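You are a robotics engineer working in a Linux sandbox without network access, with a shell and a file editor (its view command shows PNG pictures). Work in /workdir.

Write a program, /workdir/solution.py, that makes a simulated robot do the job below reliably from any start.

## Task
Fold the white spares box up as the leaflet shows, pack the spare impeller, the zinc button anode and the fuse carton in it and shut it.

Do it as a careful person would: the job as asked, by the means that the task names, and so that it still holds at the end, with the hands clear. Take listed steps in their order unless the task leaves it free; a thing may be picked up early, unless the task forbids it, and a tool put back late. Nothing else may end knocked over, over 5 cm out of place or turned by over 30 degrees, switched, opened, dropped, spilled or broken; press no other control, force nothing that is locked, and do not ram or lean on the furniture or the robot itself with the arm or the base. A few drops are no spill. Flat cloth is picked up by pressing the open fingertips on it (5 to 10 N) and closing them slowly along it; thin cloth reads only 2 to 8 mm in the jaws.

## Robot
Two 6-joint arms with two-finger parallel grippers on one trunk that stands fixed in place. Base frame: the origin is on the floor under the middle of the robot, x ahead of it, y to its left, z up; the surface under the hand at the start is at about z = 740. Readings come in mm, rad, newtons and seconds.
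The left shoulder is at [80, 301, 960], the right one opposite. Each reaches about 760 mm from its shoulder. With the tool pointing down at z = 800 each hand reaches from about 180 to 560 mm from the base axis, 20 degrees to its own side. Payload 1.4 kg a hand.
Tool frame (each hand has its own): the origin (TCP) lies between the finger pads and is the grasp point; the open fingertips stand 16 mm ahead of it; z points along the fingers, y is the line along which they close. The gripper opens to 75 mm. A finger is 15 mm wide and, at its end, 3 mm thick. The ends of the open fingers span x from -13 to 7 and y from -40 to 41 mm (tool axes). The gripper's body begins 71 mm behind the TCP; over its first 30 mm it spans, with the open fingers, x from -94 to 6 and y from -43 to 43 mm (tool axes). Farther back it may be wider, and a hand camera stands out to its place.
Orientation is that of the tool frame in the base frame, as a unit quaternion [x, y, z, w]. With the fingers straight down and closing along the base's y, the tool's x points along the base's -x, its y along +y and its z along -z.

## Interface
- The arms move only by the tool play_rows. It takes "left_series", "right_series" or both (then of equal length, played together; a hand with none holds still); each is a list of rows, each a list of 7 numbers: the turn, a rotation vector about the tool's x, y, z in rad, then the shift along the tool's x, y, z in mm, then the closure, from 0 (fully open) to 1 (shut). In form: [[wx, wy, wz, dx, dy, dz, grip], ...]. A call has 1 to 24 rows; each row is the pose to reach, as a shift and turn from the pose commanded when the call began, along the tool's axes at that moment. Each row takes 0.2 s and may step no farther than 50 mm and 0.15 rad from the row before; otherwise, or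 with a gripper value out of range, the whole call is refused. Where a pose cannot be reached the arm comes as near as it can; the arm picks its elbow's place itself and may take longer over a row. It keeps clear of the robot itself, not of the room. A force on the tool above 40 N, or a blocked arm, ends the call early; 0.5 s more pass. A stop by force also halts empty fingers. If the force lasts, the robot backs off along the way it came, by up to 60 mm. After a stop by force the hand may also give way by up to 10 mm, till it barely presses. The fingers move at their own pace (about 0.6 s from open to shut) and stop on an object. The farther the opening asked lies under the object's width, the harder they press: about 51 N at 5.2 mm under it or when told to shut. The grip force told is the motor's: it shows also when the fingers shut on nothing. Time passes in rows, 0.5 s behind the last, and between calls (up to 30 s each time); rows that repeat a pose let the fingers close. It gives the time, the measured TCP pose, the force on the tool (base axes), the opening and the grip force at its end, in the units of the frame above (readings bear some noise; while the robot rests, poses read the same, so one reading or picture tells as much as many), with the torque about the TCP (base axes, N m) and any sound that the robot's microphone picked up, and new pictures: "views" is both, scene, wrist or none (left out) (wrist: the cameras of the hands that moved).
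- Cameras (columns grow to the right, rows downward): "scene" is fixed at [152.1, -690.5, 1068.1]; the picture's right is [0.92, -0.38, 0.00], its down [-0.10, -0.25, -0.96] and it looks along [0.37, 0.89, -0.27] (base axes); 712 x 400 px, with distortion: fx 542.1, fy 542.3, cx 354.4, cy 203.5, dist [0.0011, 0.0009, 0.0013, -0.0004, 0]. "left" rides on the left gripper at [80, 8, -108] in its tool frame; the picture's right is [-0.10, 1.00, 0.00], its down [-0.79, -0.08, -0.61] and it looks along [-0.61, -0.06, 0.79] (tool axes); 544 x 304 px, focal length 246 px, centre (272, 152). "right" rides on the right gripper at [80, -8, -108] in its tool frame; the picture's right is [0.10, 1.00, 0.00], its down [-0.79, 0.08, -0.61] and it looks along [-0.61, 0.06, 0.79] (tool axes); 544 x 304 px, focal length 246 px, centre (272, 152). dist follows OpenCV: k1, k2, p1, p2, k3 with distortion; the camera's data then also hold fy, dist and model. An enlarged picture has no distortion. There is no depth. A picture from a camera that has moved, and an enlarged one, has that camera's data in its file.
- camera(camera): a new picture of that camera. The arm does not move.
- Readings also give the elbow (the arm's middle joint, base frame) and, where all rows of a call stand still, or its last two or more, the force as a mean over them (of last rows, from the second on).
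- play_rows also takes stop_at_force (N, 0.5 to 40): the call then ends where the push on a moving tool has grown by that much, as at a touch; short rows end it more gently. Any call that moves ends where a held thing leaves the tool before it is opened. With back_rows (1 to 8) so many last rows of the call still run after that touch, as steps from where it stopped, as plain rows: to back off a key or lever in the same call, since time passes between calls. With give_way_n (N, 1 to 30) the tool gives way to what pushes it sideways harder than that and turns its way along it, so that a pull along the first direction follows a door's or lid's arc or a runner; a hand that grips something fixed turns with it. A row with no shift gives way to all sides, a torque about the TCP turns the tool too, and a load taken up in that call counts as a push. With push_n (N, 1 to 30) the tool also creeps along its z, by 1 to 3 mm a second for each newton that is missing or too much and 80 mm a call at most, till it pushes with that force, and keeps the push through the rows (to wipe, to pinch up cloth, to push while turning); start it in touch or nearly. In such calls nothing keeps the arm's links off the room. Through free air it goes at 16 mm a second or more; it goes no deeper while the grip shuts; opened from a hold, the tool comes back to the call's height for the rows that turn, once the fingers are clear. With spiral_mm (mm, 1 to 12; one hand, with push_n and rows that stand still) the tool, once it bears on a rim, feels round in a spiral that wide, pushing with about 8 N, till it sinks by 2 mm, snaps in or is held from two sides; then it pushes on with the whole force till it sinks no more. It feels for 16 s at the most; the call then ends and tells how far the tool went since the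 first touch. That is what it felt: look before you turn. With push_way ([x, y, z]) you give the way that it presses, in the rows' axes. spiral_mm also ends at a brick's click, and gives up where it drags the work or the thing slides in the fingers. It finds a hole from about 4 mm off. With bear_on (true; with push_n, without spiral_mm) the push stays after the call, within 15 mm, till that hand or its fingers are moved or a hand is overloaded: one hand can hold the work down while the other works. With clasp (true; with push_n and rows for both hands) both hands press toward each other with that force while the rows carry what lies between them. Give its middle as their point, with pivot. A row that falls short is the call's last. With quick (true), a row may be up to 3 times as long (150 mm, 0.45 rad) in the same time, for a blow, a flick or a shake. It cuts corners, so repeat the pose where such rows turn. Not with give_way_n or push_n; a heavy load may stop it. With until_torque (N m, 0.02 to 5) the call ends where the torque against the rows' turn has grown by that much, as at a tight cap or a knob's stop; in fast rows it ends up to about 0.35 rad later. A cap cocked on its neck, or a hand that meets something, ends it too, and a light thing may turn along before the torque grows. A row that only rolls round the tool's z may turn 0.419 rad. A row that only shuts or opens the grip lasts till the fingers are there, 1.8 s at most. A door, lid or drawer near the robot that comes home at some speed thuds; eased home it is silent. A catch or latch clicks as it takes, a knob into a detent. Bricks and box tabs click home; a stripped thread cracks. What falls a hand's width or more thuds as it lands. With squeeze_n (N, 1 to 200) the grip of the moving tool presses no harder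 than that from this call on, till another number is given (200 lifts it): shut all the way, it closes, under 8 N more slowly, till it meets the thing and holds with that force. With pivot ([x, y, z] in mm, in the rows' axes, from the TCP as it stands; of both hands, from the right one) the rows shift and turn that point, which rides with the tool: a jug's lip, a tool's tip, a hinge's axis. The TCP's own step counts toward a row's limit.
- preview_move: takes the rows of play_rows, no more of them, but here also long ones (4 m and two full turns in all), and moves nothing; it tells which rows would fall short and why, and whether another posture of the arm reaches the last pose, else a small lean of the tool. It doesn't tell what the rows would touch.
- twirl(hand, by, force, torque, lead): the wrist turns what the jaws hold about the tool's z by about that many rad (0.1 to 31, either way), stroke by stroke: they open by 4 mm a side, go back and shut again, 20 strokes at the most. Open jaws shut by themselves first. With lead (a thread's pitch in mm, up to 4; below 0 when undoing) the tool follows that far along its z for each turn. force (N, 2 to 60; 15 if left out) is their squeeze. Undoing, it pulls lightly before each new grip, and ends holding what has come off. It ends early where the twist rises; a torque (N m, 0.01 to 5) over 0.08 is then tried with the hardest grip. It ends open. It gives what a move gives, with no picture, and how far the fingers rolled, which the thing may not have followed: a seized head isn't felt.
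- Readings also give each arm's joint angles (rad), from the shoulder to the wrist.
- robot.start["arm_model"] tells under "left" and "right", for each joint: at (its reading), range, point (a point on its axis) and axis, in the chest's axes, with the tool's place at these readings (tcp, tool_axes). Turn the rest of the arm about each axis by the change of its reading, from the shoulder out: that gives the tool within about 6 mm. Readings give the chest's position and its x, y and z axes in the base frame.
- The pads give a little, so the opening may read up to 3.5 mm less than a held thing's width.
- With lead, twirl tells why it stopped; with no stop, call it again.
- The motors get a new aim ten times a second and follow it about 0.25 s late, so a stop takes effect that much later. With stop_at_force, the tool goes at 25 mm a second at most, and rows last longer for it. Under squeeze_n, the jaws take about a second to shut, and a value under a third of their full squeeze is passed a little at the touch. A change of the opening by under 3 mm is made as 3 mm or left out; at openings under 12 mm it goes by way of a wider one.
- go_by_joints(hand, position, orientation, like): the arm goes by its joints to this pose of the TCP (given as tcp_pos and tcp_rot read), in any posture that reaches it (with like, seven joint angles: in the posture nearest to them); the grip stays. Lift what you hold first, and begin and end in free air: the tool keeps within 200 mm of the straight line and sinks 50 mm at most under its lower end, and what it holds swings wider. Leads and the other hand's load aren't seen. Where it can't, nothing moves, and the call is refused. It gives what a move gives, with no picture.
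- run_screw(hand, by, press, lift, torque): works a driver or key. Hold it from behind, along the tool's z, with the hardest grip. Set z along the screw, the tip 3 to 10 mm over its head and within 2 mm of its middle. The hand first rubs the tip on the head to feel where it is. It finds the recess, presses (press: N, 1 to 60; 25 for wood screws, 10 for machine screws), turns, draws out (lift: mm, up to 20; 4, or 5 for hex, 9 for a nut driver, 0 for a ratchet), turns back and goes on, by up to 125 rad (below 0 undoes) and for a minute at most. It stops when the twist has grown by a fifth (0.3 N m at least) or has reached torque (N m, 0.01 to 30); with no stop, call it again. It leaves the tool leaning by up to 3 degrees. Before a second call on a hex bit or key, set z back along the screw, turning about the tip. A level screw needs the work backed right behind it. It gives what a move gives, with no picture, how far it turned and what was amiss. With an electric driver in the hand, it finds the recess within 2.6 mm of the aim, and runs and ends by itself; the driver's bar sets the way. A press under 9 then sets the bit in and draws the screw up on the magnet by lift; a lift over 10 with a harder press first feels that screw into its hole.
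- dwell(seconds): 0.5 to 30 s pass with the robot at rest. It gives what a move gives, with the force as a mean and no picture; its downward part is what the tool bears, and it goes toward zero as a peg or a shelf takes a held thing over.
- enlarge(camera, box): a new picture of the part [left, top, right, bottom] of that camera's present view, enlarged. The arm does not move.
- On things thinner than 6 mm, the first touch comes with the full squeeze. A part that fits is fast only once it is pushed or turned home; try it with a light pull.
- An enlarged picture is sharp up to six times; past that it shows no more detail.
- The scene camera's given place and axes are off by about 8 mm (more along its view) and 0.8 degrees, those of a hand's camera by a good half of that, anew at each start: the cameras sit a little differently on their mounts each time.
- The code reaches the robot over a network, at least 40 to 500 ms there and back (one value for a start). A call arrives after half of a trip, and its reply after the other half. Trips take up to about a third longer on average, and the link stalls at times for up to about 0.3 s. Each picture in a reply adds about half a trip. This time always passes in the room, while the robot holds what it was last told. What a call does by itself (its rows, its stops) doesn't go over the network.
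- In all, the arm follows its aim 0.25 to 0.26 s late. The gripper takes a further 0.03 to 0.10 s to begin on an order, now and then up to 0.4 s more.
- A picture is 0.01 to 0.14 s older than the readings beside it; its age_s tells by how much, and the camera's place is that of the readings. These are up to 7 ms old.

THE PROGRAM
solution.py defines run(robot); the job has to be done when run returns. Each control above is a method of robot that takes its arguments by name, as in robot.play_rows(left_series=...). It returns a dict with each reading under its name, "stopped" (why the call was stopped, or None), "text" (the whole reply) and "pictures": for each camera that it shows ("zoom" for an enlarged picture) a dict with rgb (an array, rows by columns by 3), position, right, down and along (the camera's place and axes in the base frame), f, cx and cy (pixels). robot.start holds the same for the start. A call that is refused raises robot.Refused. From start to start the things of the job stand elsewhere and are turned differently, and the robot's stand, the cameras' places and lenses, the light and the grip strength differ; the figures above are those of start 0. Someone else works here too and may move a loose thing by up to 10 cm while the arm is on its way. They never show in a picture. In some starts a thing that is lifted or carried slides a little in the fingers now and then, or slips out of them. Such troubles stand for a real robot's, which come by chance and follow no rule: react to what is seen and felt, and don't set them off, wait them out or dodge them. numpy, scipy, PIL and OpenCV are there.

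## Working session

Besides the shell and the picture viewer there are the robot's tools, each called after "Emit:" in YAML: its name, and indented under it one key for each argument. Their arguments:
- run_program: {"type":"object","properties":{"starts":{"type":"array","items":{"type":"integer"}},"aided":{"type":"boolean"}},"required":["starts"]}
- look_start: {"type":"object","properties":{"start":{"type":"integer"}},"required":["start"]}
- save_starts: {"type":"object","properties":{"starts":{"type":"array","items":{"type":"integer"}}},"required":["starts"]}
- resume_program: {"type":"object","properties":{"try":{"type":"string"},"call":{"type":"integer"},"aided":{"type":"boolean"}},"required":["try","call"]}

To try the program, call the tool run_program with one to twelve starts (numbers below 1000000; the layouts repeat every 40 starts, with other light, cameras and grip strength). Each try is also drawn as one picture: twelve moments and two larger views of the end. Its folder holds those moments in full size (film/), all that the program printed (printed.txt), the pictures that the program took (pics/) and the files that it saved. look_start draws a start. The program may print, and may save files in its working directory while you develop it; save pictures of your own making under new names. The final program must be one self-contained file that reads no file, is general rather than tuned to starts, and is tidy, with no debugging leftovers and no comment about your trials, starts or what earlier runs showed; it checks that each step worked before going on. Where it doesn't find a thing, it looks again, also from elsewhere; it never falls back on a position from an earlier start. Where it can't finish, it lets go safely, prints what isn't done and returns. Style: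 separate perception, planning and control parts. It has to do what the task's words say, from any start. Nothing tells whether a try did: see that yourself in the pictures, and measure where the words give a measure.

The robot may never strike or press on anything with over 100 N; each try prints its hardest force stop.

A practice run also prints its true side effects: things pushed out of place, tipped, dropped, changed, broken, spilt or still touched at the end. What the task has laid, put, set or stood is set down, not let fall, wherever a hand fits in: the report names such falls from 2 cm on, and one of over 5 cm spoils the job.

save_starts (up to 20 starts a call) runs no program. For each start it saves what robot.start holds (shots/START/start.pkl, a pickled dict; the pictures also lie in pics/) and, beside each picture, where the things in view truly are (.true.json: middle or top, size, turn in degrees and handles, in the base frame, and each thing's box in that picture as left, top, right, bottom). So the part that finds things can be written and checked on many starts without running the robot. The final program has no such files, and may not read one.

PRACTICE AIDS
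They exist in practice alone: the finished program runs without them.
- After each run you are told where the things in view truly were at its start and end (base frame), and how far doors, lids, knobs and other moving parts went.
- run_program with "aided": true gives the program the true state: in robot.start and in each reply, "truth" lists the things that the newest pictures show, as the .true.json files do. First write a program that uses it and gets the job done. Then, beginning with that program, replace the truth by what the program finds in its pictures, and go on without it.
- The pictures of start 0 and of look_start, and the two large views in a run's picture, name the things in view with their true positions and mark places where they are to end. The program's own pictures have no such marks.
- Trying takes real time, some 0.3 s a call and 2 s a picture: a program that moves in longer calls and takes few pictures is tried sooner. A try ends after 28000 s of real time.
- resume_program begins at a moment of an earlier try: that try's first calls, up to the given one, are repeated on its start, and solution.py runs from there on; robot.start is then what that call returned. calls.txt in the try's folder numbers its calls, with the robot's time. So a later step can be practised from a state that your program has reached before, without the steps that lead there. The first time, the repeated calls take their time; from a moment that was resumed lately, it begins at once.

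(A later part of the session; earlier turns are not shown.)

```bash
cd /workdir && cat src/e_planc.py; cat /tmp/s11.py
```

```text
# ----- The order of the steps, and where the box has to lie for them ----------

# holder: the arguments of hold_floor, or None for a grip on the front wall; plan(box, earlier tries) gives a script.
Step = collections.namedtuple("Step", "what site holder plan ranges")


def procedure(box):
    """The leaflet's steps; each is done when the creases' angles are within these ranges."""
    front, lid, signs = box.front_hand, box.lid_hand, (box.far, -box.far)
    steps = [Step("raise the sides", "tray", (lid, 35, 35, 22), lambda box, again, s=s: raise_side(box, s, 4 + again),
                  {"side" + ends(s): (35, 120), "front ear" + ends(s): (-40, BENT_EAR)}) for s in signs]
    steps += [Step("raise the sides", "tray", (lid, 55, 41, 22), lambda box, again, s=s: press_side(box, s),
                   {"side" + ends(s): (81, 120)}) for s in signs]
    steps += [Step(f"fold the {end} ears in", "tray", (holder, 115, 35, 18),
                   lambda box, again, end=end, s=s: fold_ear(box, end, s, 34 + 8 * again), {f"{end} ear{ends(s)}": (70, 120)})
              for end, holder in (("front", lid), ("back", front)) for s in signs]
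    steps += [Step("raise the front wall", "tray", (lid, 58, 41, 22), lambda box, again: raise_front(box, 4 + again / 2), {"front": (25, 120)}),
              Step("lock the inner wall", "tray", (lid, 58, 41, 22), lambda box, again: roll_over(box), {"top": (80, 100), "inner": (80, 100)}),
              Step("raise the back wall and the lid", "lid", None, lambda box, again: raise_lid(box), {"back": (24, 100)})]
    steps += [Step("fold the wings", "wing" + ends(s), None, lambda box, again, s=s: fold_wing(box, s), {"wing" + ends(s): (80, 120)})
              for s in signs[::-1]]
    return steps + [Step("fold the flap", "flap", None, lambda box, again: fold_flap(box), {"flap": (55, 120)})]


def holding(box, holder):
    return hold_front(box) if holder is None else hold_floor(box, *holder)


def pose_room(box, model, T, width):
    """The room (mm) that a working pose leaves to the arm's limits, the robot's beam and the leaflet."""
    room = box.clearances(model.hand, T, width, {})
    return min(4 * (np.degrees(model.joints_for(T)[1]) - 1.5), room["beam"], room["leaflet"])


class Site:
    """Rates the places of the box for a group of scripts, by the room (mm) that the tightest pose leaves."""

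    AMPLE = 24.0

    def __init__(self, box, models):
        self.box, self.models, self.poses, self.body = box, models, [], np.zeros((0, 3))

    def add(self, rehearsal, script):
        back = inverse(rehearsal.place)
        for hand, T, width in script.poses():
            if not self.poses or np.max(gap(back @ T, self.poses[-1][1])) > 8:
                self.poses.append((hand, back @ T, width))
        self.body = np.vstack([self.body, *box_hulls(np.eye(4), rehearsal.angles)])

    def rate(self, place, to_beat=-np.inf):
        box = self.box
        floor = carry(place, [(*corner, 0) for corner in PANELS["floor"][3]])
        worst = min(self.AMPLE, 0.5 * (box.table.inset(floor).min() + 45), leaflet_distance(box.leaflet, carry(place, self.body)).min())
        for k, (hand, T, width) in enumerate(self.poses):
            if worst <= to_beat:
                self.poses.insert(0, self.poses.pop(max(k - 1, 0)))
                break
            worst = min(worst, pose_room(box, self.models[hand], place @ T, width))
        return worst

    def choose(self, near):
        """Settle on the best place; of equally good ones, on the nearest to this one."""
        side, square = np.sign(near[0, 0]), 90 - 90 * np.sign(near[0, 0])
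        grid = [on_table(x, -side * y, square + yaw) for x in range(330, 471, 14) for y in range(-80, 181, 20) for yaw in range(-24, 25, 6)]
        self.place, self.score = near, -np.inf

        def consider(places):
            for place in places:
                score = self.rate(place, self.score + 0.3)
                if score > self.score + 0.3:
                    self.place, self.score = place, score

        consider(sorted(grid, key=lambda place: np.dot(gap(place, near), (1, 3))))
        for step in (8, 4, 4, 2):
            consider([on_table(*(np.r_[self.place[:2, 3], yaw_of(self.place)] + step * np.array(move) * (1, 1, 0.4)))
                      for move in itertools.product((0, -1, 1), repeat=3)])
        return self.place

    def will_do(self, place, earlier_tries):
        return self.rate(place) > min(self.score - 3, 6) - 1.5 * earlier_tries

    def allows(self, script):
        """Whether a script has room enough where the box lies now."""
        return all(pose_room(self.box, self.models[hand], T, width) > min(self.score - 8, 2) for hand, T, width in script.poses())

    def footprint(self):
        """The points near the table that the box and the hands take up."""
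        points = np.vstack([self.body, *(carry(T, np.vstack(hand_points(width))[::5]) for _, T, width in self.poses)])
        return carry(self.place, points[points[:, 2] < 40])


def plan_sites(box, models):
    """Rehearse the whole job and find a place for each group of steps."""
    rehearsal = copy.copy(box)
    rehearsal.angles, sites = dict(box.angles), collections.defaultdict(lambda: Site(box, models))

    def rehearse(site, script):
        sites[site].add(rehearsal, script)
        rehearsal.angles.update(script.result)

    for step in procedure(box):
        rehearse(step.site, holding(rehearsal, step.holder))
        rehearse(step.site, step.plan(rehearsal, 0))
        if "inner" in step.ranges:
            rehearse(step.site, press_wall_top(rehearsal))
    for plan in (stop_in_front, crease_lid, straddle_lid, leave_stop, tuck_flap, onto_lid):
        rehearse("shut", plan(rehearsal))
    place = box.place
    for site in sites.values():
        place = site.choose(place)
    return dict(sites)


def pitched(azimuth, pitch):
    """A tool pointing down, with its camera toward the azimuth and its top leant that way."""
    return turn(Z, azimuth) @ turn(Y, pitch) @ axes(-Z, X)


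def slack(box, model, T, width, other=None, touching=()):
    """The least room that a pose near the table leaves, beyond the margins."""
    room = np.degrees(model.joints_for(T)[1])
    if room < 2:
        return 4 * (room - 2) - 20
    panels = {name: (P, 0.0) for name, P in panel_poses(box.place, box.angles).items() if name not in touching}
    found = box.clearances(model.hand, T, width, panels, other)
    return min(4 * (room - 2), *(c + 8 * (name in panels or name == "spares") for name, c in found.items() if name != "table"))


def drag(box, models, target, force=12.0):
    """Scripts in which both hands press on flat card and slide it toward the target (if they can), and where it should get to."""
    spots = {box.front_hand: (("front", 103), ("inner", 160), ("floor", 45), ("floor", -10)),
             box.lid_hand: (("lid", -205), ("back", -103), ("floor", -45), ("lid", -250))}
    flat = [name for name, P in panel_poses(box.place, box.angles).items() if P[2, 2] > 0.998]
    travel = np.linalg.norm(carry(target, BLANK_RIM[0]) - carry(box.place, BLANK_RIM[0]), axis=1).max()

    def find_way(hand, part, others):
        """The hand's poses along the way, if there are any."""
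        options = itertools.product(range(4), (0, -55, 55), (0, 15, 28, 40), (0, 45, -45, 90, -90))
        for k, u, pitch, azimuth in sorted(options, key=lambda o: np.abs(o) @ (20, 0.2, 0.5, 0.1)):
            panel, v = spots[hand][k]
            point = carry(inverse(box.place), box.spot(u, v, CARD))
            points = np.array([carry(blend(box.place, target, s), point) for s in np.linspace(0, part, 4 + int(part * travel / 6))])
            rot = pitched(azimuth_of(arm_base(hand) - points.mean(0)) + azimuth, pitch)
            way = [placed(rot, (6 * (pitch > 0), 0, 16), p) for p in points]
            if panel in flat and box.table.inset(points).min() > 15 and all(
                    slack(box, models[hand], way[i], 0, others and (others[i], 0), flat) > 0 for i in (0, -1, len(way) // 2)):
                return way
        return None

    def press(way):
        return [way[0], Aim(way[0], -force * Z)]

    def slide(way):
        return [Aim(B, force * (0.35 * unit(B[:3, 3] - A[:3, 3] + 1e-3 * Z) - Z)) for A, B in zip(way, way[1:])]

    def lift(way):
        return [Aim(way[-1], -force * Z)] * 2 + [way[-1], shifted(way[-1], 25 * Z)]

    for part in min(1.15, 230 / travel) * np.array([1, 0.6, 0.3]):
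        first = find_way(box.front_hand, part, None)
        second = first and find_way(box.lid_hand, part, first)
        if second:
            scripts = Script(box.front_hand), Script(box.lid_hand), Script(box.lid_hand)
            for script, way in zip(scripts, (first, second)):
                script.reach(shifted(way[0], 12 * Z), SHUT, 15)
            scripts[1].move(press(second), 5, press(first))
            scripts[1].move(slide(second), 9, slide(first), insist=SIDEWAYS)
            scripts[2].move(lift(second), 8, lift(first))
            return scripts, blend(box.place, target, 0.87 * part)
    return (), box.place


# ----- Carrying the spares ------------------------------------------------------

HOVER, LIFT = 65.0, 35.0
AIMED, HELD = -3.0, 1.0  # a spare's place along the tool's x; with its shade it looks a little farther off than it is
Transfer = collections.namedtuple("Transfer", "name hand take put origin place")


def grasp_pose(at, azimuth, pitch, x):
    """The fingers on either side of a spare that stands at this point, just clear of what it stands on."""
    T = placed(pitched(azimuth, pitch), (x, 0, 8), at + 12 * Z)
    return shifted(T, (at[2] + 1 - carry(T, FINGER)[:, 2].min()) * Z)


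def before_taking(T):
    return backed(T, HOVER)


def before_putting(T):
    return shifted(T, HOVER * Z)


def plan_transfer(box, models, name, place, target, along=None, hands=HANDS):
    """The easiest way to carry a spare to a point, with the hand's camera along a given line if need be; or None."""
    found = []
    for hand, pitch in itertools.product(hands, (0, 10, 20, 30, 41, 50, -12, -20, -28, -34, -40)):
        def easiest(at, x, azimuths, width, above):
            rated = []
            for azimuth, cost in azimuths:
                T = grasp_pose(at, azimuth, pitch, x)
                room = min(slack(box, models[hand], A, width, touching=["floor"]) for A in (T, above(T)))
                if room > 0:
                    rated.append((cost - 2.5 * min(room, 6) - 0.5 * min(room, 24), azimuth))
            return min(rated, default=None)

        def any_way(at):
            return [(azimuth_of(arm_base(hand) - at) + a, 0.1 * abs(a)) for a in (0, 25, -25, 50, -50, 75, -75, 100, -100)]

        def lined_up(yaw, skews):
            return [(yaw + flip + a, abs(a)) for flip in (0, 180) for a in skews]

        at = place[:3, 3]
        take = easiest(at, AIMED, lined_up(yaw_of(place), (0, 12, -12, 24, -24)) if name == "carton" else any_way(at), OPENING, before_taking)
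        put = take and easiest(target, HELD, any_way(target) if along is None else
                               lined_up(azimuth_of(along), [0] if name == "carton" else (0, 20, -20)), SPARES[name].width + 10, before_putting)
        if put:
            poses = grasp_pose(at, take[1], pitch, AIMED), grasp_pose(target, put[1], pitch, HELD), place, pose(turn(Z, put[1]), target)
            found.append((max(0.5 * pitch, -2 * pitch) + take[0] + put[0], Transfer(name, hand, *poses)))
    return min(found, key=lambda f: f[0])[1] if found else None


def sight_line(camera, point):
    """The level direction from a camera to a point of the table, how steeply it looks down (tangent),
    and how well it can judge the distance: 0 at a grazing angle, 1 from above."""
    ray = point - camera[:3, 3]
    slope = -ray[2] / np.linalg.norm(ray[:2])
    return unit(ray * SIDEWAYS), slope, np.clip(3 * (slope - 0.35), 0, 1)


def followed(transfer, place, camera):
    """The transfer for a spare that is seen a little off the place that it was planned for, or None if that is too far."""
    shift, twist = place[:3, 3] - transfer.origin[:3, 3], wrap(2 * (yaw_of(place) - yaw_of(transfer.origin))) / 2
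    ahead, _, trust = sight_line(camera, place[:3, 3])
    sure = shift - (1 - trust) * (shift @ ahead) * ahead
    if np.linalg.norm(sure) > 15 or np.linalg.norm(shift) > 35 or abs(twist) > 20 - 10 * trust:
        return None
    motion = shifted(about(transfer.origin[:3, 3], turn(Z, trust * twist)), sure)
    return transfer._replace(take=motion @ transfer.take, origin=motion @ transfer.origin)


def along_sight(camera, point, rise):
    """The shift of a point seen from this camera, if what it lies on turns out to be higher by so much."""
    ahead, slope, trust = sight_line(camera, point)
    return rise * (Z - trust * ahead / slope)


def free_spots(box, bench, name, place, taken):
    """Bare points of the table, out of the way of the taken points and in easy reach, the handiest first."""
    radius, bare = SPARES[name].radius, (bench.share("table") > 0.5) | on_blank(carry(inverse(bench.blank), bench.points), 12)
    for other, at in {**box.spares, name: place}.items():
        bare |= spare_distance(other, at, bench.points.reshape(-1, 3)).reshape(bare.shape) < 25
    bare = cv2.blur(bare.astype(np.float32), (2 * int(radius / bench.CELL) + 3,) * 2) > 0.85
    points = bench.points[::4, ::4][bare[::4, ::4]]
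    points = points[(box.table.inset(points) > radius + 10) & (leaflet_distance(box.leaflet, points) > radius + 25)]
    room = cdist(points[:, :2], taken[:, :2]).min(1) - radius - 25
    for at in box.spares.values():
        room = np.minimum(room, np.linalg.norm(points - at[:3, 3], axis=1) - radius - 85)
    reach = np.min([np.linalg.norm(points - arm_base(hand) * (1, 1, 0) - TABLE * Z, axis=1) for hand in HANDS], 0)
    cost = (np.maximum(np.abs(reach - 380) - 80, 0) + 0.2 * np.linalg.norm(points - place[:3, 3], axis=1)
            - np.minimum(room, 40) - np.minimum(box.table.inset(points) - radius, 50))
    return points[room > 0][np.argsort(cost[room > 0])]
import sys; sys.path.insert(0,'/workdir/dev')
from lib import *
for k in (0,1,17):
    j,c,t=stage('100_start354',k); place=j.spares.pop('carton'); print('stage',k,'box',j.place[:2,3],yaw_of(j.place),'leaflet',j.leaflet[:2,3],yaw_of(j.leaflet),'carton',place[:2,3],yaw_of(place))
    panels={n:(P,0.0) for n,P in panel_poses(j.place,j.angles).items() if n!='floor'}; R=[]
    for hand in HANDS:
      for pitch in (0,10,20,30,41,50,-12,-20):
        for az in [yaw_of(place)+f+a for f in (0,180) for a in (0,12,-12,24,-24)]:
            T=grasp_pose(place[:3,3],az,pitch,AIMED); s=min(slack(j,j.models[hand],A,OPENING,touching=['floor']) for A in (T,before_taking(T)))
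            cl=[j.clearances(hand,A,OPENING,panels) for A in (T,before_taking(T))]
            R.append((s,hand,pitch,round(az),round(np.degrees(min(j.models[hand].joints_for(A)[1] for A in (T,before_taking(T)))),1),sorted([(round(min(c[n] for c in cl)),n) for n in cl[0] if n!='table'])[:2]))
    for r in sorted(R,key=lambda r:-r[0])[:4]: print('  ',round(r[0],1),*r[1:])
print({n:(s.place[:2,3],round(yaw_of(s.place)),round(s.score)) for n,s in j.sites.items()})
print([(k,x['centre'],x.get('yaw')) for k,x in things(34).items() if 'leaflet' in k or 'carton' in k])
```

```bash
cd /workdir && sed -n 286,322p src/g_job.py; python3 /tmp/s11.py; tail -30 runs/100_start354/log.txt; cat /tmp/s7.py
```

```text
    def lay_out(self):
        """Slide the flat blank to where both hands can work on it, and calibrate the arms there."""
        self.clear_the_way()
        self.look([self.front_hand])
        self.bring("tray")
        self.calibration.new_place(self.place)
        for hand in (self.front_hand, self.lid_hand):
            self.calibrate(hand, 7)

    # ----- Folding

    def bring(self, name):
        """Move the box to the place for a group of steps."""
        site, arms, hand = self.sites[name], self.arms, self.front_hand
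        for again in range(8):
            if site.will_do(self.place, again):
                self.site = name
                return
            if name == "tray":
                self.let_go()
                scripts, reached = drag(self, self.models, site.place)
                if not scripts:
                    continue
                for script in scripts:
                    self.perform(script)
                self.set_place(reached)
            else:
                if not self.held or self.held.holder:
                    self.let_go()
                    self.hold(None)
                self.park(self.lid_hand)
                T = site.place @ inverse(self.place) @ arms.goal(hand)
                arms.move({hand: [arms.goal(hand), T, T, Aim(T, -8 * Z)]}, 10)
                self.set_place(site.place)
                self.held = Hold(None, hand, self.place)
            self.look([self.lid_hand if self.held else hand])
stage 0 box [483.67 104.1 ] 157.34974772608456 leaflet [750. -25.] 22.0 carton [ 602. -127.] 13.499999999999998
   33.4 right 30 170 17.7 [(25, 'back ear-'), (44, 'side-')]
   29.5 right 30 182 21.9 [(22, 'back ear-'), (41, 'wing-')]
   27.1 right 30 194 23.8 [(19, 'back ear-'), (34, 'wing-')]
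   26.9 right 41 182 46.1 [(19, 'lid'), (20, 'back ear-')]
stage 1 box [398.39  17.7 ] 174.1480244783678 leaflet [750. -25.] 22.0 carton [ 602. -127.] 13.499999999999998
   53.6 right 30 170 18.3 [(46, 'back'), (46, 'lid')]
   47.3 right 30 182 22.5 [(39, 'side-'), (41, 'back ear-')]
   40.4 right 30 194 24.4 [(32, 'side-'), (34, 'back ear-')]
   34.9 right 30 206 24.0 [(27, 'side-'), (28, 'back ear-')]
stage 17 box [401.26 100.92] -173.10992686932744 leaflet [750. -25.] 22.0 carton [ 602. -127.] 13.499999999999998
   -1.7 right 30 218 21.3 [(-10, 'flap'), (-9, 'lid')]
   -2.8 right 30 206 24.0 [(-11, 'wing-'), (-7, 'flap')]
   -2.8 right 50 194 63.9 [(-11, 'flap'), (-11, 'lid')]
   -2.9 right 30 170 18.3 [(-11, 'lid'), (-10, 'flap')]
{'tray': (array([400.,  20.]), 174, 24), 'lid': (array([386., -90.]), 172, 20), 'wing+': (array([456., 160.]), 180, 24), 'wing-': (array([442., 160.]), 168, 24), 'flap': (array([442., 120.]), -174, 24), 'shut': (array([400., 100.]), -174, 24)}
[('fuse carton', [597.0, -127.0, 750.0], 11.0)]
  saved 16 401
STAGE 17 pack the anode call 401 clock 1169 19:35:17
  spares 403 l anode(548,373,0.0) err[2.2 3.5]
  spares 408 l anode(548,369,0.0) err[ 1.7 -0.5]
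   felt table 410 [-4.  -0.2  0.4] [ 0.5  0.1 -4.7]
  grasp anode 412 ('left', '(543,368,-171.5)', 10, '->', '(439,129,96.5)', 47.3)
  glance 418 mis 1.94 [1.8 0.4]
  look 423 l1 (401,101,-173.1) mis 0.79 d0.9  [2s] err(1.0,0.0,-0.0) 
  saved 17 423
STAGE 18 pack the carton call 423 clock 1211 19:35:55
  spares 425 r carton(604,-126,15.0) err[ 1.5 -1.6]
  grasp carton 425 None
  spares 427 r carton(603,-126,14.3) err[ 0.5 -1.6]
  grasp carton 427 None
  PRINT FAILED pack the carton 427 Trouble('the carton is out of reach')
FAILED pack the carton File "solution.py", line 2983, in run
    log(f"STAGE {k} {what} call {r.calls} clock {job.arms.reply['clock']:.0f} {time.strftime('%H:%M:%S')}"); job.persist(action,TRIES)
                                                                                                             ~~~~~~~~~~~^^^^^^^^^^^^^^
  File "solution.py", line 2539, in persist
    return action(again)
  File "solution.py", line 2802, in <lambda>
    yield f"pack the {name}", lambda again, name=name: name in self.packed or self.pack(name)
                                                                              ~~~~~~~~~^^^^^^
  File "solution.py", line 2728, in pack
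    self.set_aside(name, self.sites["shut"].footprint())
    ~~~~~~~~~~~~~~^^^^^^^^^^^^^^^^^^^^^^^^^^^^^^^^^^^^^^
  File "solution.py", line 2716, in set_aside
    raise Trouble(f"the {name} is out of reach")
sol.Trouble: the carton is out of reach

import sys; sys.path.insert(0,'/workdir/dev')
from lib import *
for d in sorted(glob.glob('/workdir/runs/09[78]_start*')):
    run=os.path.basename(d)
    if not os.path.exists(d+'/stage15.pkl.gz'): continue
    j,calls,t=stage(run,15); j.set_place(j.sites['shut'].place); s=run
    for n in SPARES:
        place=j.spares.pop(n); tr=plan_transfer(j,j.models,n,place,j.spot(*SPARES[n].slot,CARD),j.u if n=='carton' else j.v)
        s+=f" {n[:3]} "+(f"{tr.hand[0]}{np.degrees(np.arccos(-tr.take[2,2])):.0f}" if tr else 'NONE')
        j.spares[n]=tr.place if tr else pose(np.eye(3),j.spot(*SPARES[n].slot,CARD))
    print(s, '|', ' '.join(l.split()[1][:3]+('-' if 'None' in l else l.split()[5].strip(',')) for l in open(d+'/log.txt') if l.startswith('  grasp')),flush=True)
```

```bash
cd /workdir && cat src/e_plan.py; cat dev/lib.py
```

```text
# =============================================================================
# Planning
# =============================================================================

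BEAM = (np.array([-100.0, -440.0, 795.0]), np.array([165.0, 440.0, 860.0]))
SHOULDER = 80.0  # the radius of a ball that holds an arm's first joints
PARK = {hand: np.array([SIDE[hand] * 0.9, 0.0, 1.6, 1.4, 0.0, 0.0]) for hand in HANDS}


def make_finger():
    points = []
    for z in (16, 12, 8, 3, -3, -10, -17, -24, -32, -40, -48, -58):
        far = np.interp(-z, [-16, 0, 21, 32, 41, 47], [-6, -19, -40, -56, -75, -95])
        thick = np.interp(-z, [-16, 10, 50], [3, 6, 22.5])
        points += [(x, y, z) for x in np.linspace(far, 6.5, int((6.5 - far) / 9) + 2) for y in (0, thick)]
    return np.array(points)


FINGER = make_finger()
PALM_PARTS = [box_surface((-95, -44, -100), (7, 44, -60), 14), box_surface((-76, -32, -190), (-12, 32, -100), 22),
              box_surface((66, -21, -129), (94, 21, -101), 14), box_surface((-12, -8, -135), (66, 8, -115), 16)]
PALM = np.vstack(PALM_PARTS)


def hand_points(width):
    """Points on the fingers and on the rest of the hand, in the tool's axes."""
    finger = FINGER + (0, width / 2, 0)
    return np.vstack([finger, finger * (1, -1, 1)]), PALM


# Balls that fill the arm: (link, distance along it, distance off it on the outside of the bend, radius).
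ARM_BALLS = np.array([(0, 87, 0, 50), (0, 140, 0, 45), (0, 200, 0, 45), (0, 263, 0, 60), (1, 60, 20, 40), (1, 105, 26, 36), (1, 150, 26, 36),
                      (1, 200, 16, 42), (1, 254, 0, 51), (2, 35, -6, 41), (2, 75, 7, 38), (2, 72, 40, 36), (2, 72, 66, 37)])


def arm_balls(hand, T):
    """Centres and radii of the balls that fill the arm behind the hand."""
    q = solve_arm(hand, T)[0]
    joints, link = arm_chain(hand, q)[0], ARM_BALLS[:, 0]
    along = np.diff(joints, axis=0) / np.array([[UPPER_ARM], [FOREARM], [WRIST]])
    off = np.cross(along, (-np.sin(q[0]), np.cos(q[0]), 0))
    return joints[link] + ARM_BALLS[:, 1:2] * along[link] + ARM_BALLS[:, 2:3] * off[link], ARM_BALLS[:, 3]


def robot_hulls(hands, camera):
    """Point sets whose hulls cover what a camera can see of the robot."""
    ball = box_surface((-1, -1, -1), (1, 1, 1), 1)
    ball /= np.linalg.norm(ball, axis=1)[:, None]
    hulls = [box_surface(*BEAM, 40)]
    for hand, (T, width) in hands.items():
        finger = FINGER + (0, width / 2, 0)
        parts = [part * (1, side, 1) for side in (1, -1) for part in (finger[finger[:, 2] >= -10], finger[finger[:, 2] <= -10])]
        parts.append(box_surface((-95, -width / 2 - 27, -80), (4, width / 2 + 27, -52), 14))
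        hulls += [carry(T, part) for part in parts + PALM_PARTS[:1 if hand == camera else 4]]
        if hand != camera:
            balls = [arm_base(hand) - 100 * Z + 60 * ball] + [centre + (radius + 8) * ball for centre, radius in zip(*arm_balls(hand, T))]
            hulls += [np.vstack(pair) for pair in zip(balls, balls[1:])]
    return hulls


def hands_apart(poses, widths):
    """The least distance between the two arms."""
    clouds = []
    for hand in HANDS:
        points = carry(poses[hand], np.vstack(hand_points(widths[hand]))[::3])
        centres, radii = arm_balls(hand, poses[hand])
        clouds.append((np.vstack([points, centres]), np.r_[np.zeros(len(points)), radii]))
    (a, ra), (b, rb) = clouds
    return float((cdist(a, b) - ra[:, None] - rb).min())


MARGIN = {"beam": 24.0, "table": 10.0, "leaflet": 18.0, "spares": 10.0, "arm": 40.0}


def spare_distance(name, place, points):
    points, hull = carry(inverse(place), points), SPARES[name].hull
    if name == "carton":
        return box_distance(points, hull.min(0), hull.max(0))
    return np.maximum(np.linalg.norm(points[:, :2], axis=1) - SPARES[name].radius, points[:, 2] - hull[:, 2].max())


def placed(rot, tool_point, at):
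    return pose(rot, at - rot @ np.asarray(tool_point, float))


def backed(T, by):
    return shifted(T, -by * T[:3, 2])


def ends(sign):
    return "+" if sign > 0 else "-"


class Layout:
    """Where the box and the things around it are, and the poses that follow from that."""

    def __init__(self, place):
        self.angles, self.leaflet, self.table = dict.fromkeys(CREASES, 0.0), None, None
        self.spares, self.load, self.locked = {}, dict.fromkeys(HANDS, np.zeros((0, 3))), ()
        self.otherwise = {}  # the other angles that the creases worked since the last look may have
        self.packed = set()
        self.set_place(place)

    def set_place(self, place):
        """u points away from the robot across the box, v from the lid to the front wall."""
        self.spares.update({name: place @ inverse(self.place) @ self.spares[name] for name in self.packed})
        self.place, self.far = place, int(np.sign(place[0, 0]))
        self.u, self.v = self.far * place[:3, 0], -place[:3, 1]
        self.front_hand, self.lid_hand = HANDS if self.v[1] > 0 else HANDS[::-1]

    def spot(self, u, v, z):
        return self.place[:3, 3] + u * self.u + v * self.v + z * Z

    def tilt(self, camera, lean_u=0.0, lean_v=0.0):
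        """A tool pointing down with its camera to that side, its top then leant along u and v."""
        return turn(np.cross(Z, self.v), lean_v) @ turn(np.cross(Z, self.u), lean_u) @ axes(-Z, camera)

    def panel(self, name, **changes):
        return panel_poses(self.place, {**self.angles, **changes})[name]

    def loose(self):
        """The creases that have been bent and are not locked."""
        return [name for name in CREASES if abs(self.angles[name]) > 3 and name not in self.locked]

    def panels(self):
        """Each panel's pose, and how far from there it may truly be."""
        hulls, sway = box_hulls(self.place, self.angles), np.zeros(len(PANELS))
        for name, doubt in {**dict.fromkeys(self.loose(), 2), **dict.fromkeys(self.otherwise, 7)}.items():
            bent = box_hulls(self.place, {**self.angles, name: self.angles[name] + doubt})
            sway = np.hypot(sway, [np.linalg.norm(a - b, axis=1).max() for a, b in zip(hulls, bent)])
        return {name: (P, far) for (name, P), far in zip(panel_poses(self.place, self.angles).items(), sway)}

    def clearances(self, hand, T, width, panels, other=None):
        """How far an arm keeps from each obstacle, beyond the margin that it needs."""
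        points = carry(T, np.vstack([*hand_points(width), self.load[hand]]))
        centres, radii = arm_balls(hand, T)
        shoulder = np.r_[np.linalg.norm(points - arm_base(hand), axis=1) - SHOULDER, np.full(len(radii), np.inf)]
        points, radii = np.vstack([points, centres]), np.r_[np.zeros(len(points)), radii]
        found = {"beam": np.minimum(box_distance(points, *BEAM), shoulder), "table": points[:, 2] - TABLE}
        if self.leaflet is not None:
            found["leaflet"] = leaflet_distance(self.leaflet, points)
        if self.spares:
            found["spares"] = np.min([spare_distance(name, place, points) for name, place in self.spares.items()], 0)
        found.update({name: panel_distance(name, P, points) - sway for name, (P, sway) in panels.items()})
        out = {name: float((d - radii).min()) - MARGIN.get(name, 10.0) for name, d in found.items()}
        if other is not None:
            out["arm"] = hands_apart({hand: T, opposite(hand): other[0]}, {hand: width, opposite(hand): other[1]}) - MARGIN["arm"]
        return out

    def route(self, model, start, goal, width, other):
        """Joint angles to pass through from start to goal, as clear of everything as the two ends allow."""
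        panels = self.panels()
        tools = [model.tool(q) for q in (start, goal)]
        at_ends = [self.clearances(model.hand, T, width, panels, other) for T in tools]
        known = {}

        def leg(a, b):
            key = a.tobytes() + b.tobytes()
            if key not in known:
                worst = 0.0
                for q in np.linspace(a, b, 3 + int(np.abs(b - a).max() / 0.07))[1:]:
                    T = model.tool(q)
                    away = [0.15 * gap(T, end)[0] for end in tools]
                    for name, c in self.clearances(model.hand, T, width, panels, other).items():
                        worst = min(worst, c - min(0.0, *(e[name] + d - 2 for e, d in zip(at_ends, away))))
                known[key] = worst
            return known[key]

        def stops(T):
            poses = [backed(T, 50), shifted(T, 60 * Z), shifted(backed(T, 40), 60 * Z), shifted(T, 120 * Z)]
            return [[]] + [[q] for q, room in map(model.joints_for, poses) if room > 0]

        def cost(way):
            return sum(np.abs(b - a).max() + 0.2 for a, b in zip(way, way[1:]))

        chance = np.random.default_rng(0)
        middles = [np.clip((start + goal) / 2 + chance.normal([0, -0.25, -0.1, 0, 0, 0], 0.3), JOINT_LOW + 0.05, JOINT_HIGH - 0.05)
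                   for _ in range(12)]
        ways = [[start, *a, *m, *b, goal] for a in stops(tools[0]) for b in stops(tools[1])
                for m in [[]] + [[q] for q in middles + [PARK[model.hand]]]]
        best, best_score = None, -np.inf
        for way in sorted(ways, key=cost):
            score = 0.0
            for a, b in zip(way, way[1:]):
                score = min(score, leg(a, b)) if score > best_score else score
            if score > best_score:
                best, best_score = way, score
            if best_score >= 0:
                break
        return best[1:]

    def level_way(self, model, start, goal, width, other):
        """Poses at the height of the start and straight toward the goal, as far as they have room."""
        panels, end = self.panels(), shifted(goal, (start[2, 3] - goal[2, 3]) * Z)

        def has_room(T):
            return model.joints_for(T)[1] > 0.02 and min(self.clearances(model.hand, T, width, panels, other).values()) > 8

        poses = (blend(start, end, s) for s in np.linspace(0, 1, 2 + int(gap(start, end)[0] / 29))[1:])
        return list(itertools.takewhile(has_room, poses))

    def blank_views(self, model, seed):
        """Joint angles, varied in every joint, from which the hand's camera looks at the flat blank."""
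        chance, other = np.random.default_rng(seed), opposite(model.hand)
        parked = forward(other, PARK[other]), OPENING
        for _ in range(6000):
            at = carry(self.place, chance.uniform((-90, -170, 70), (70, 270, 160)))
            azimuth = azimuth_of(at - arm_base(model.hand))
            pitch, lean, roll = chance.uniform((-50, -35, -100), (20, 35, 100))
            T = pose(turn(Z, azimuth) @ turn(Y, pitch) @ turn(X, lean) @ turn(Z, roll) @ DOWN, at)
            camera = T @ model.mount
            if camera[2, 2] > -0.6 or camera[2, 3] < TABLE + 150:
                continue
            x, y, _ = carry(inverse(self.place), camera[:3, 3] + camera[:3, 2] * (TABLE - camera[2, 3]) / camera[2, 2])
            q, room = model.joints_for(T)
            if abs(x) < 90 and -110 < y < 240 and room > 0.12:
                if min(self.clearances(model.hand, T, OPENING, {}, parked).values()) > 35:
                    yield q

    def viewpoint(self, model, target, panels, other, distance, pitch, azimuth, lean, aside=0.0, past_beam=12.0):
        """Joint angles at which the hand's camera has the target in view, if the arm has room there."""
        rot = turn(Z, azimuth_of(arm_base(model.hand) - target) + azimuth) @ turn(Y, pitch) @ turn(X, lean) @ axes(-Z, X)
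        T = placed(rot, carry(model.mount, distance * unit((aside, -0.15, 1))), target)
        q, room = model.joints_for(T)
        off_trunk = T[0, 3] > 110 or abs(T[1, 3]) > 330
        if room > 0.05 and off_trunk and box_distance(np.linspace((T @ model.mount)[:3, 3], target, 30), *BEAM).min() > past_beam:
            room = self.clearances(model.hand, T, OPENING, panels, other)
            if min(room.values()) > 8 and room["arm"] > 18:
                return q
        return None

    def plain_view(self, model, target, distance, other):
        """The steepest and plainest viewpoint, or None."""
        options = sorted(itertools.product((-40, -25, -10, 5, 20), (0, 30, -30, 60, -60, 90, -90), (0, 18, -18)),
                         key=lambda o: abs(o[0] + 28) + 0.4 * abs(o[1]) + abs(o[2]))
        panels = self.panels()
        views = (self.viewpoint(model, target, panels, other, distance, *option, past_beam=past) for past in (35, 12) for option in options)
        return next((q for q in views if q is not None), None)

    def open_table(self):
        """Points all over the part of the table where a spare could be picked up."""
        points = np.array([(x, y, TABLE) for x in range(-100, 741, 50) for y in range(-900, 901, 50) if np.hypot(x - 60, abs(y) - 300) < 690])
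        off_card = np.min([panel_distance(name, P, points) for name, P in panel_poses(self.place, self.angles).items()], 0) > 10
        return points[off_card & (self.table.inset(points) > -10) & (leaflet_distance(self.leaflet, points) > 15)]

    def blind(self, picture):
        """The pixels where the table cannot show, the box and the spares aside."""
        return picture.hidden | picture.covered([leaflet_hull(self.leaflet)], 3) | (1 - picture.covered([self.table.hull], 0))

    def behind_spares(self, picture):
        return picture.covered([carry(at, SPARES[name].hull) for name, at in self.spares.items()], 8)

    def box_view(self, model, hands, subject, pictures):
        """Joint angles from which the hand's camera would add most to what these pictures tell of the box."""
        hand, hulls = model.hand, dict(zip(PANELS, box_hulls(self.place, self.angles)))
        doubt = Doubt(BoxShape(self.place, self.angles), subject, self.loose(), pictures)
        middle, chance, views = hulls["floor"].mean(0) + 15 * Z, np.random.default_rng(len(pictures)), []
        aim, panels = np.vstack([hulls[name] for name in subject or PANELS]).mean(0) - middle, self.panels()
        for k in range(3000):
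            q = self.viewpoint(model, middle + chance.uniform(0, 0.7) * aim, panels, hands[opposite(hand)],
                               *chance.uniform((200, -45, -110, -30, -0.4), (290 + k / 30, 20, 110, 30, 0.4)))
            if q is not None and all(p.camera != hand or np.abs(p.joints - q).max() > 0.4 for p in pictures):
                views.append(q)
            if len(views) == 45:
                break

        def rating(q):
            picture = copy.copy(model.lens)
            picture.pose = model.tool(q) @ model.camera_mount()
            picture.hidden = picture.covered(robot_hulls({**hands, hand: (model.tool(q), OPENING)}, hand), 4)
            picture.blind = self.blind(picture) | self.behind_spares(picture)
            return np.square(doubt.left(picture)).sum()

        return min(views, key=rating, default=None)
import sys,pickle,json,glob,os,numpy as np,cv2
_G={'__name__':'sol'}; exec(compile(''.join(open(f).read() for f in sorted(glob.glob('/workdir/src/[a-z]_*.py'))),'src','exec'),_G); globals().update({k:v for k,v in _G.items() if not k.startswith('__')})
np.set_printoptions(precision=2,suppress=True,linewidth=200)
def start(s): return pickle.load(open(f'/workdir/shots/{s}/start.pkl','rb'))
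def things(s):
    T={}
    for f in glob.glob(f'/workdir/shots/{s}/pics/*.true.json'):
        for t in json.load(open(f))['things']: T[t['name'].replace('white spares box','').strip()]=t
    return T
def loadpic(f):
    c=json.load(open(f.replace('.png','.json'))); c['rgb']=cv2.imread(f)[:,:,::-1]; return Picture(c,os.path.basename(f)[4:-4])
import types as _t,gzip
_m=_t.ModuleType('sol'); _m.__dict__.update(_G); sys.modules['sol']=_m
class Truth: pass
_m.Truth=Truth
for _k,_v in list(_G.items()):
    if isinstance(_v,type) and not _v.__module__.startswith(('scipy','numpy')): _v.__module__='sol'
def stage(run,k): return pickle.load(gzip.open(f'/workdir/runs/{run}/stage{k:02d}.pkl.gz'))
def rec(f): return pickle.load(gzip.open(f))
def fixpal(pals,place):
    for pal in pals.values():
        if not hasattr(pal,'patch'):
            patch = place[:3, 3] + [(x, y, 0) for x in range(-450, 451, 12) for y in range(-450, 451, 12) if np.hypot(x, y) < 450]
            pal.patch = patch[(patch - place[:3, 3]) @ unit(place[:3, 3] * SIDEWAYS) > -60]
_rec=rec
def rec(f):
    R=_rec(f); fixpal(R['pal'],R['place']); return R
```

```bash
cd /workdir && sed -n 268,287p src/g_job.py; cat src/e_planb.py | sed -n 1,75p; ls runs | tail -40 | tr '\n' ' '
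```

```text
            for _, place in sorted((spot[name] for spot in spots if name in spot), key=lambda spot: -spot[0]):
                if all(np.linalg.norm(place[:3, 3] - lead) > 60 for lead in self.leads[name]):
                    self.leads[name].append(place[:3, 3])
        for name in ("carton", "impeller", "anode"):
            self.find_spare(name)
        self.sites = plan_sites(self, self.models)

    def clear_the_way(self):
        """Set aside the spares that lie where the card will slide or the hands will work."""
        path = [carry(blend(self.place, self.sites["tray"].place, s), BLANK_RIM[0][::2]) for s in np.linspace(0, 1.05, 12)]
        taken = np.vstack(path + [site.footprint() for site in self.sites.values()])
        for _ in range(8):
            blocking = [name for name, at in self.spares.items()
                        if spare_distance(name, at, taken * (1, 1, 0) + TABLE * Z).min() < min(22, spare_distance(name, at, path[0]).min() - 3)]
            if not blocking:
                return
            self.set_aside(blocking[0], taken)
        raise Trouble("the spares cannot be set aside")

    def lay_out(self):


# ----- The strokes of each step ----------------------------------------------

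SHUT, OPEN = 1.0, 0.0
NO_PUSH = np.zeros(3)
SIDEWAYS, ALL_WAYS = (1, 1, 0), (1, 1, 1)
KEEP = 0.6  # the part of its deepest fold that a crease keeps once it has been held
HOLD_TIME = 14.0
BENT_EAR = 18.0  # an ear that is bent more than this keeps its side from folding
ONE_PLY, DOUBLE_WALL, ROLLED_WALL = (1.0, 9.0), (5.5, 12.0), (5.5, 36.0)  # what the jaws read on them


def closure(width):
    return float(np.clip(1 - width / OPENING, 0, 1))


class Aim:
    """What a hand is to do: its true pose, the force its tip exerts, and its closure."""

    def __init__(self, T, push=NO_PUSH, grip=None):
        self.T, self.push, self.grip = T, np.asarray(push, float), grip


def as_aim(aim):
    return aim if isinstance(aim, Aim) else Aim(aim)


# ways: {hand: aims}; step: mm a row; free: a way through free air; reads: what the jaws must read afterwards;
# hold: seconds to wait then; insist: push on along these axes till the hands have got there, and keep that up.
Stroke = collections.namedtuple("Stroke", "ways step free squeeze reads hold insist", defaults=(30.0, False, None, None, 0.0, None))


class Script:
    """The strokes of one step for a hand, and the angles at which they leave the creases if all goes well, or if not."""

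    def __init__(self, hand, result=(), mishap=()):
        self.hand, self.result, self.mishap, self.strokes = hand, dict(result), dict(mishap), []

    def reach(self, T, grip, by=25.0):
        self.strokes.append(Stroke({self.hand: [Aim(backed(T, by), grip=grip)]}, free=True))
        if by:
            self.move([T], 15)

    def move(self, aims, step=30.0, helper=None, **options):
        ways = {hand: list(map(as_aim, way)) for hand, way in ((self.hand, aims), (opposite(self.hand), helper)) if way}
        self.strokes.append(Stroke(ways, step, **options))

    def pinch(self, T, squeeze, before=()):
        self.move([*before, Aim(T, grip=closure(13)), T, Aim(T, grip=SHUT), T, T, T], 12, squeeze=squeeze, reads=ONE_PLY)

    def poses(self):
        """Every (hand, pose, opening) that the script names."""
        grips = dict.fromkeys(HANDS, SHUT)
        for stroke in self.strokes:
            for hand, aims in stroke.ways.items():
                for aim in aims:
                    grips[hand] = grips[hand] if aim.grip is None else aim.grip
                    yield hand, aim.T, OPENING * (1 - grips[hand])


def hold_floor(box, hand, v, lean, force):
    """Shut fingertips press the card down, so far from the middle toward the hand's own end."""
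    own = 1 if hand == box.front_hand else -1
    T = placed(box.tilt(own * box.v, 0, lean * own), (6, 0, 16), box.spot(0, own * v, CARD))
    script = Script(hand)
    script.reach(shifted(T, 8 * Z), SHUT)
    script.move([T, Aim(T, -force * Z)], 5)
    return script


def raise_side(box, sign, force=4.0):
    """Lift the flat front ear by the friction of a pad on its edge, take hold of it and swing the side up."""
    side, ear = "side" + ends(sign), "front ear" + ends(sign)
    out, v, width, top = sign * box.place[:3, 0], box.v, 40.0, 140.0
095_start215 096_start207 097_start240 097_start241 097_start242 097_start244 097_start245 097_start246 097_start250 097_start259 097_start263 097_start264 097_start266 097_start269 098_start291 098_start293 098_start305 098_start307 098_start308 098_start309 098_start310 098_start311 098_start312 098_start315 098_start316 098_start317 099_start269 100_start323 100_start327 100_start328 100_start329 100_start332 100_start334 100_start335 100_start338 100_start340 100_start349 100_start354 100_start358 101_start338 
```

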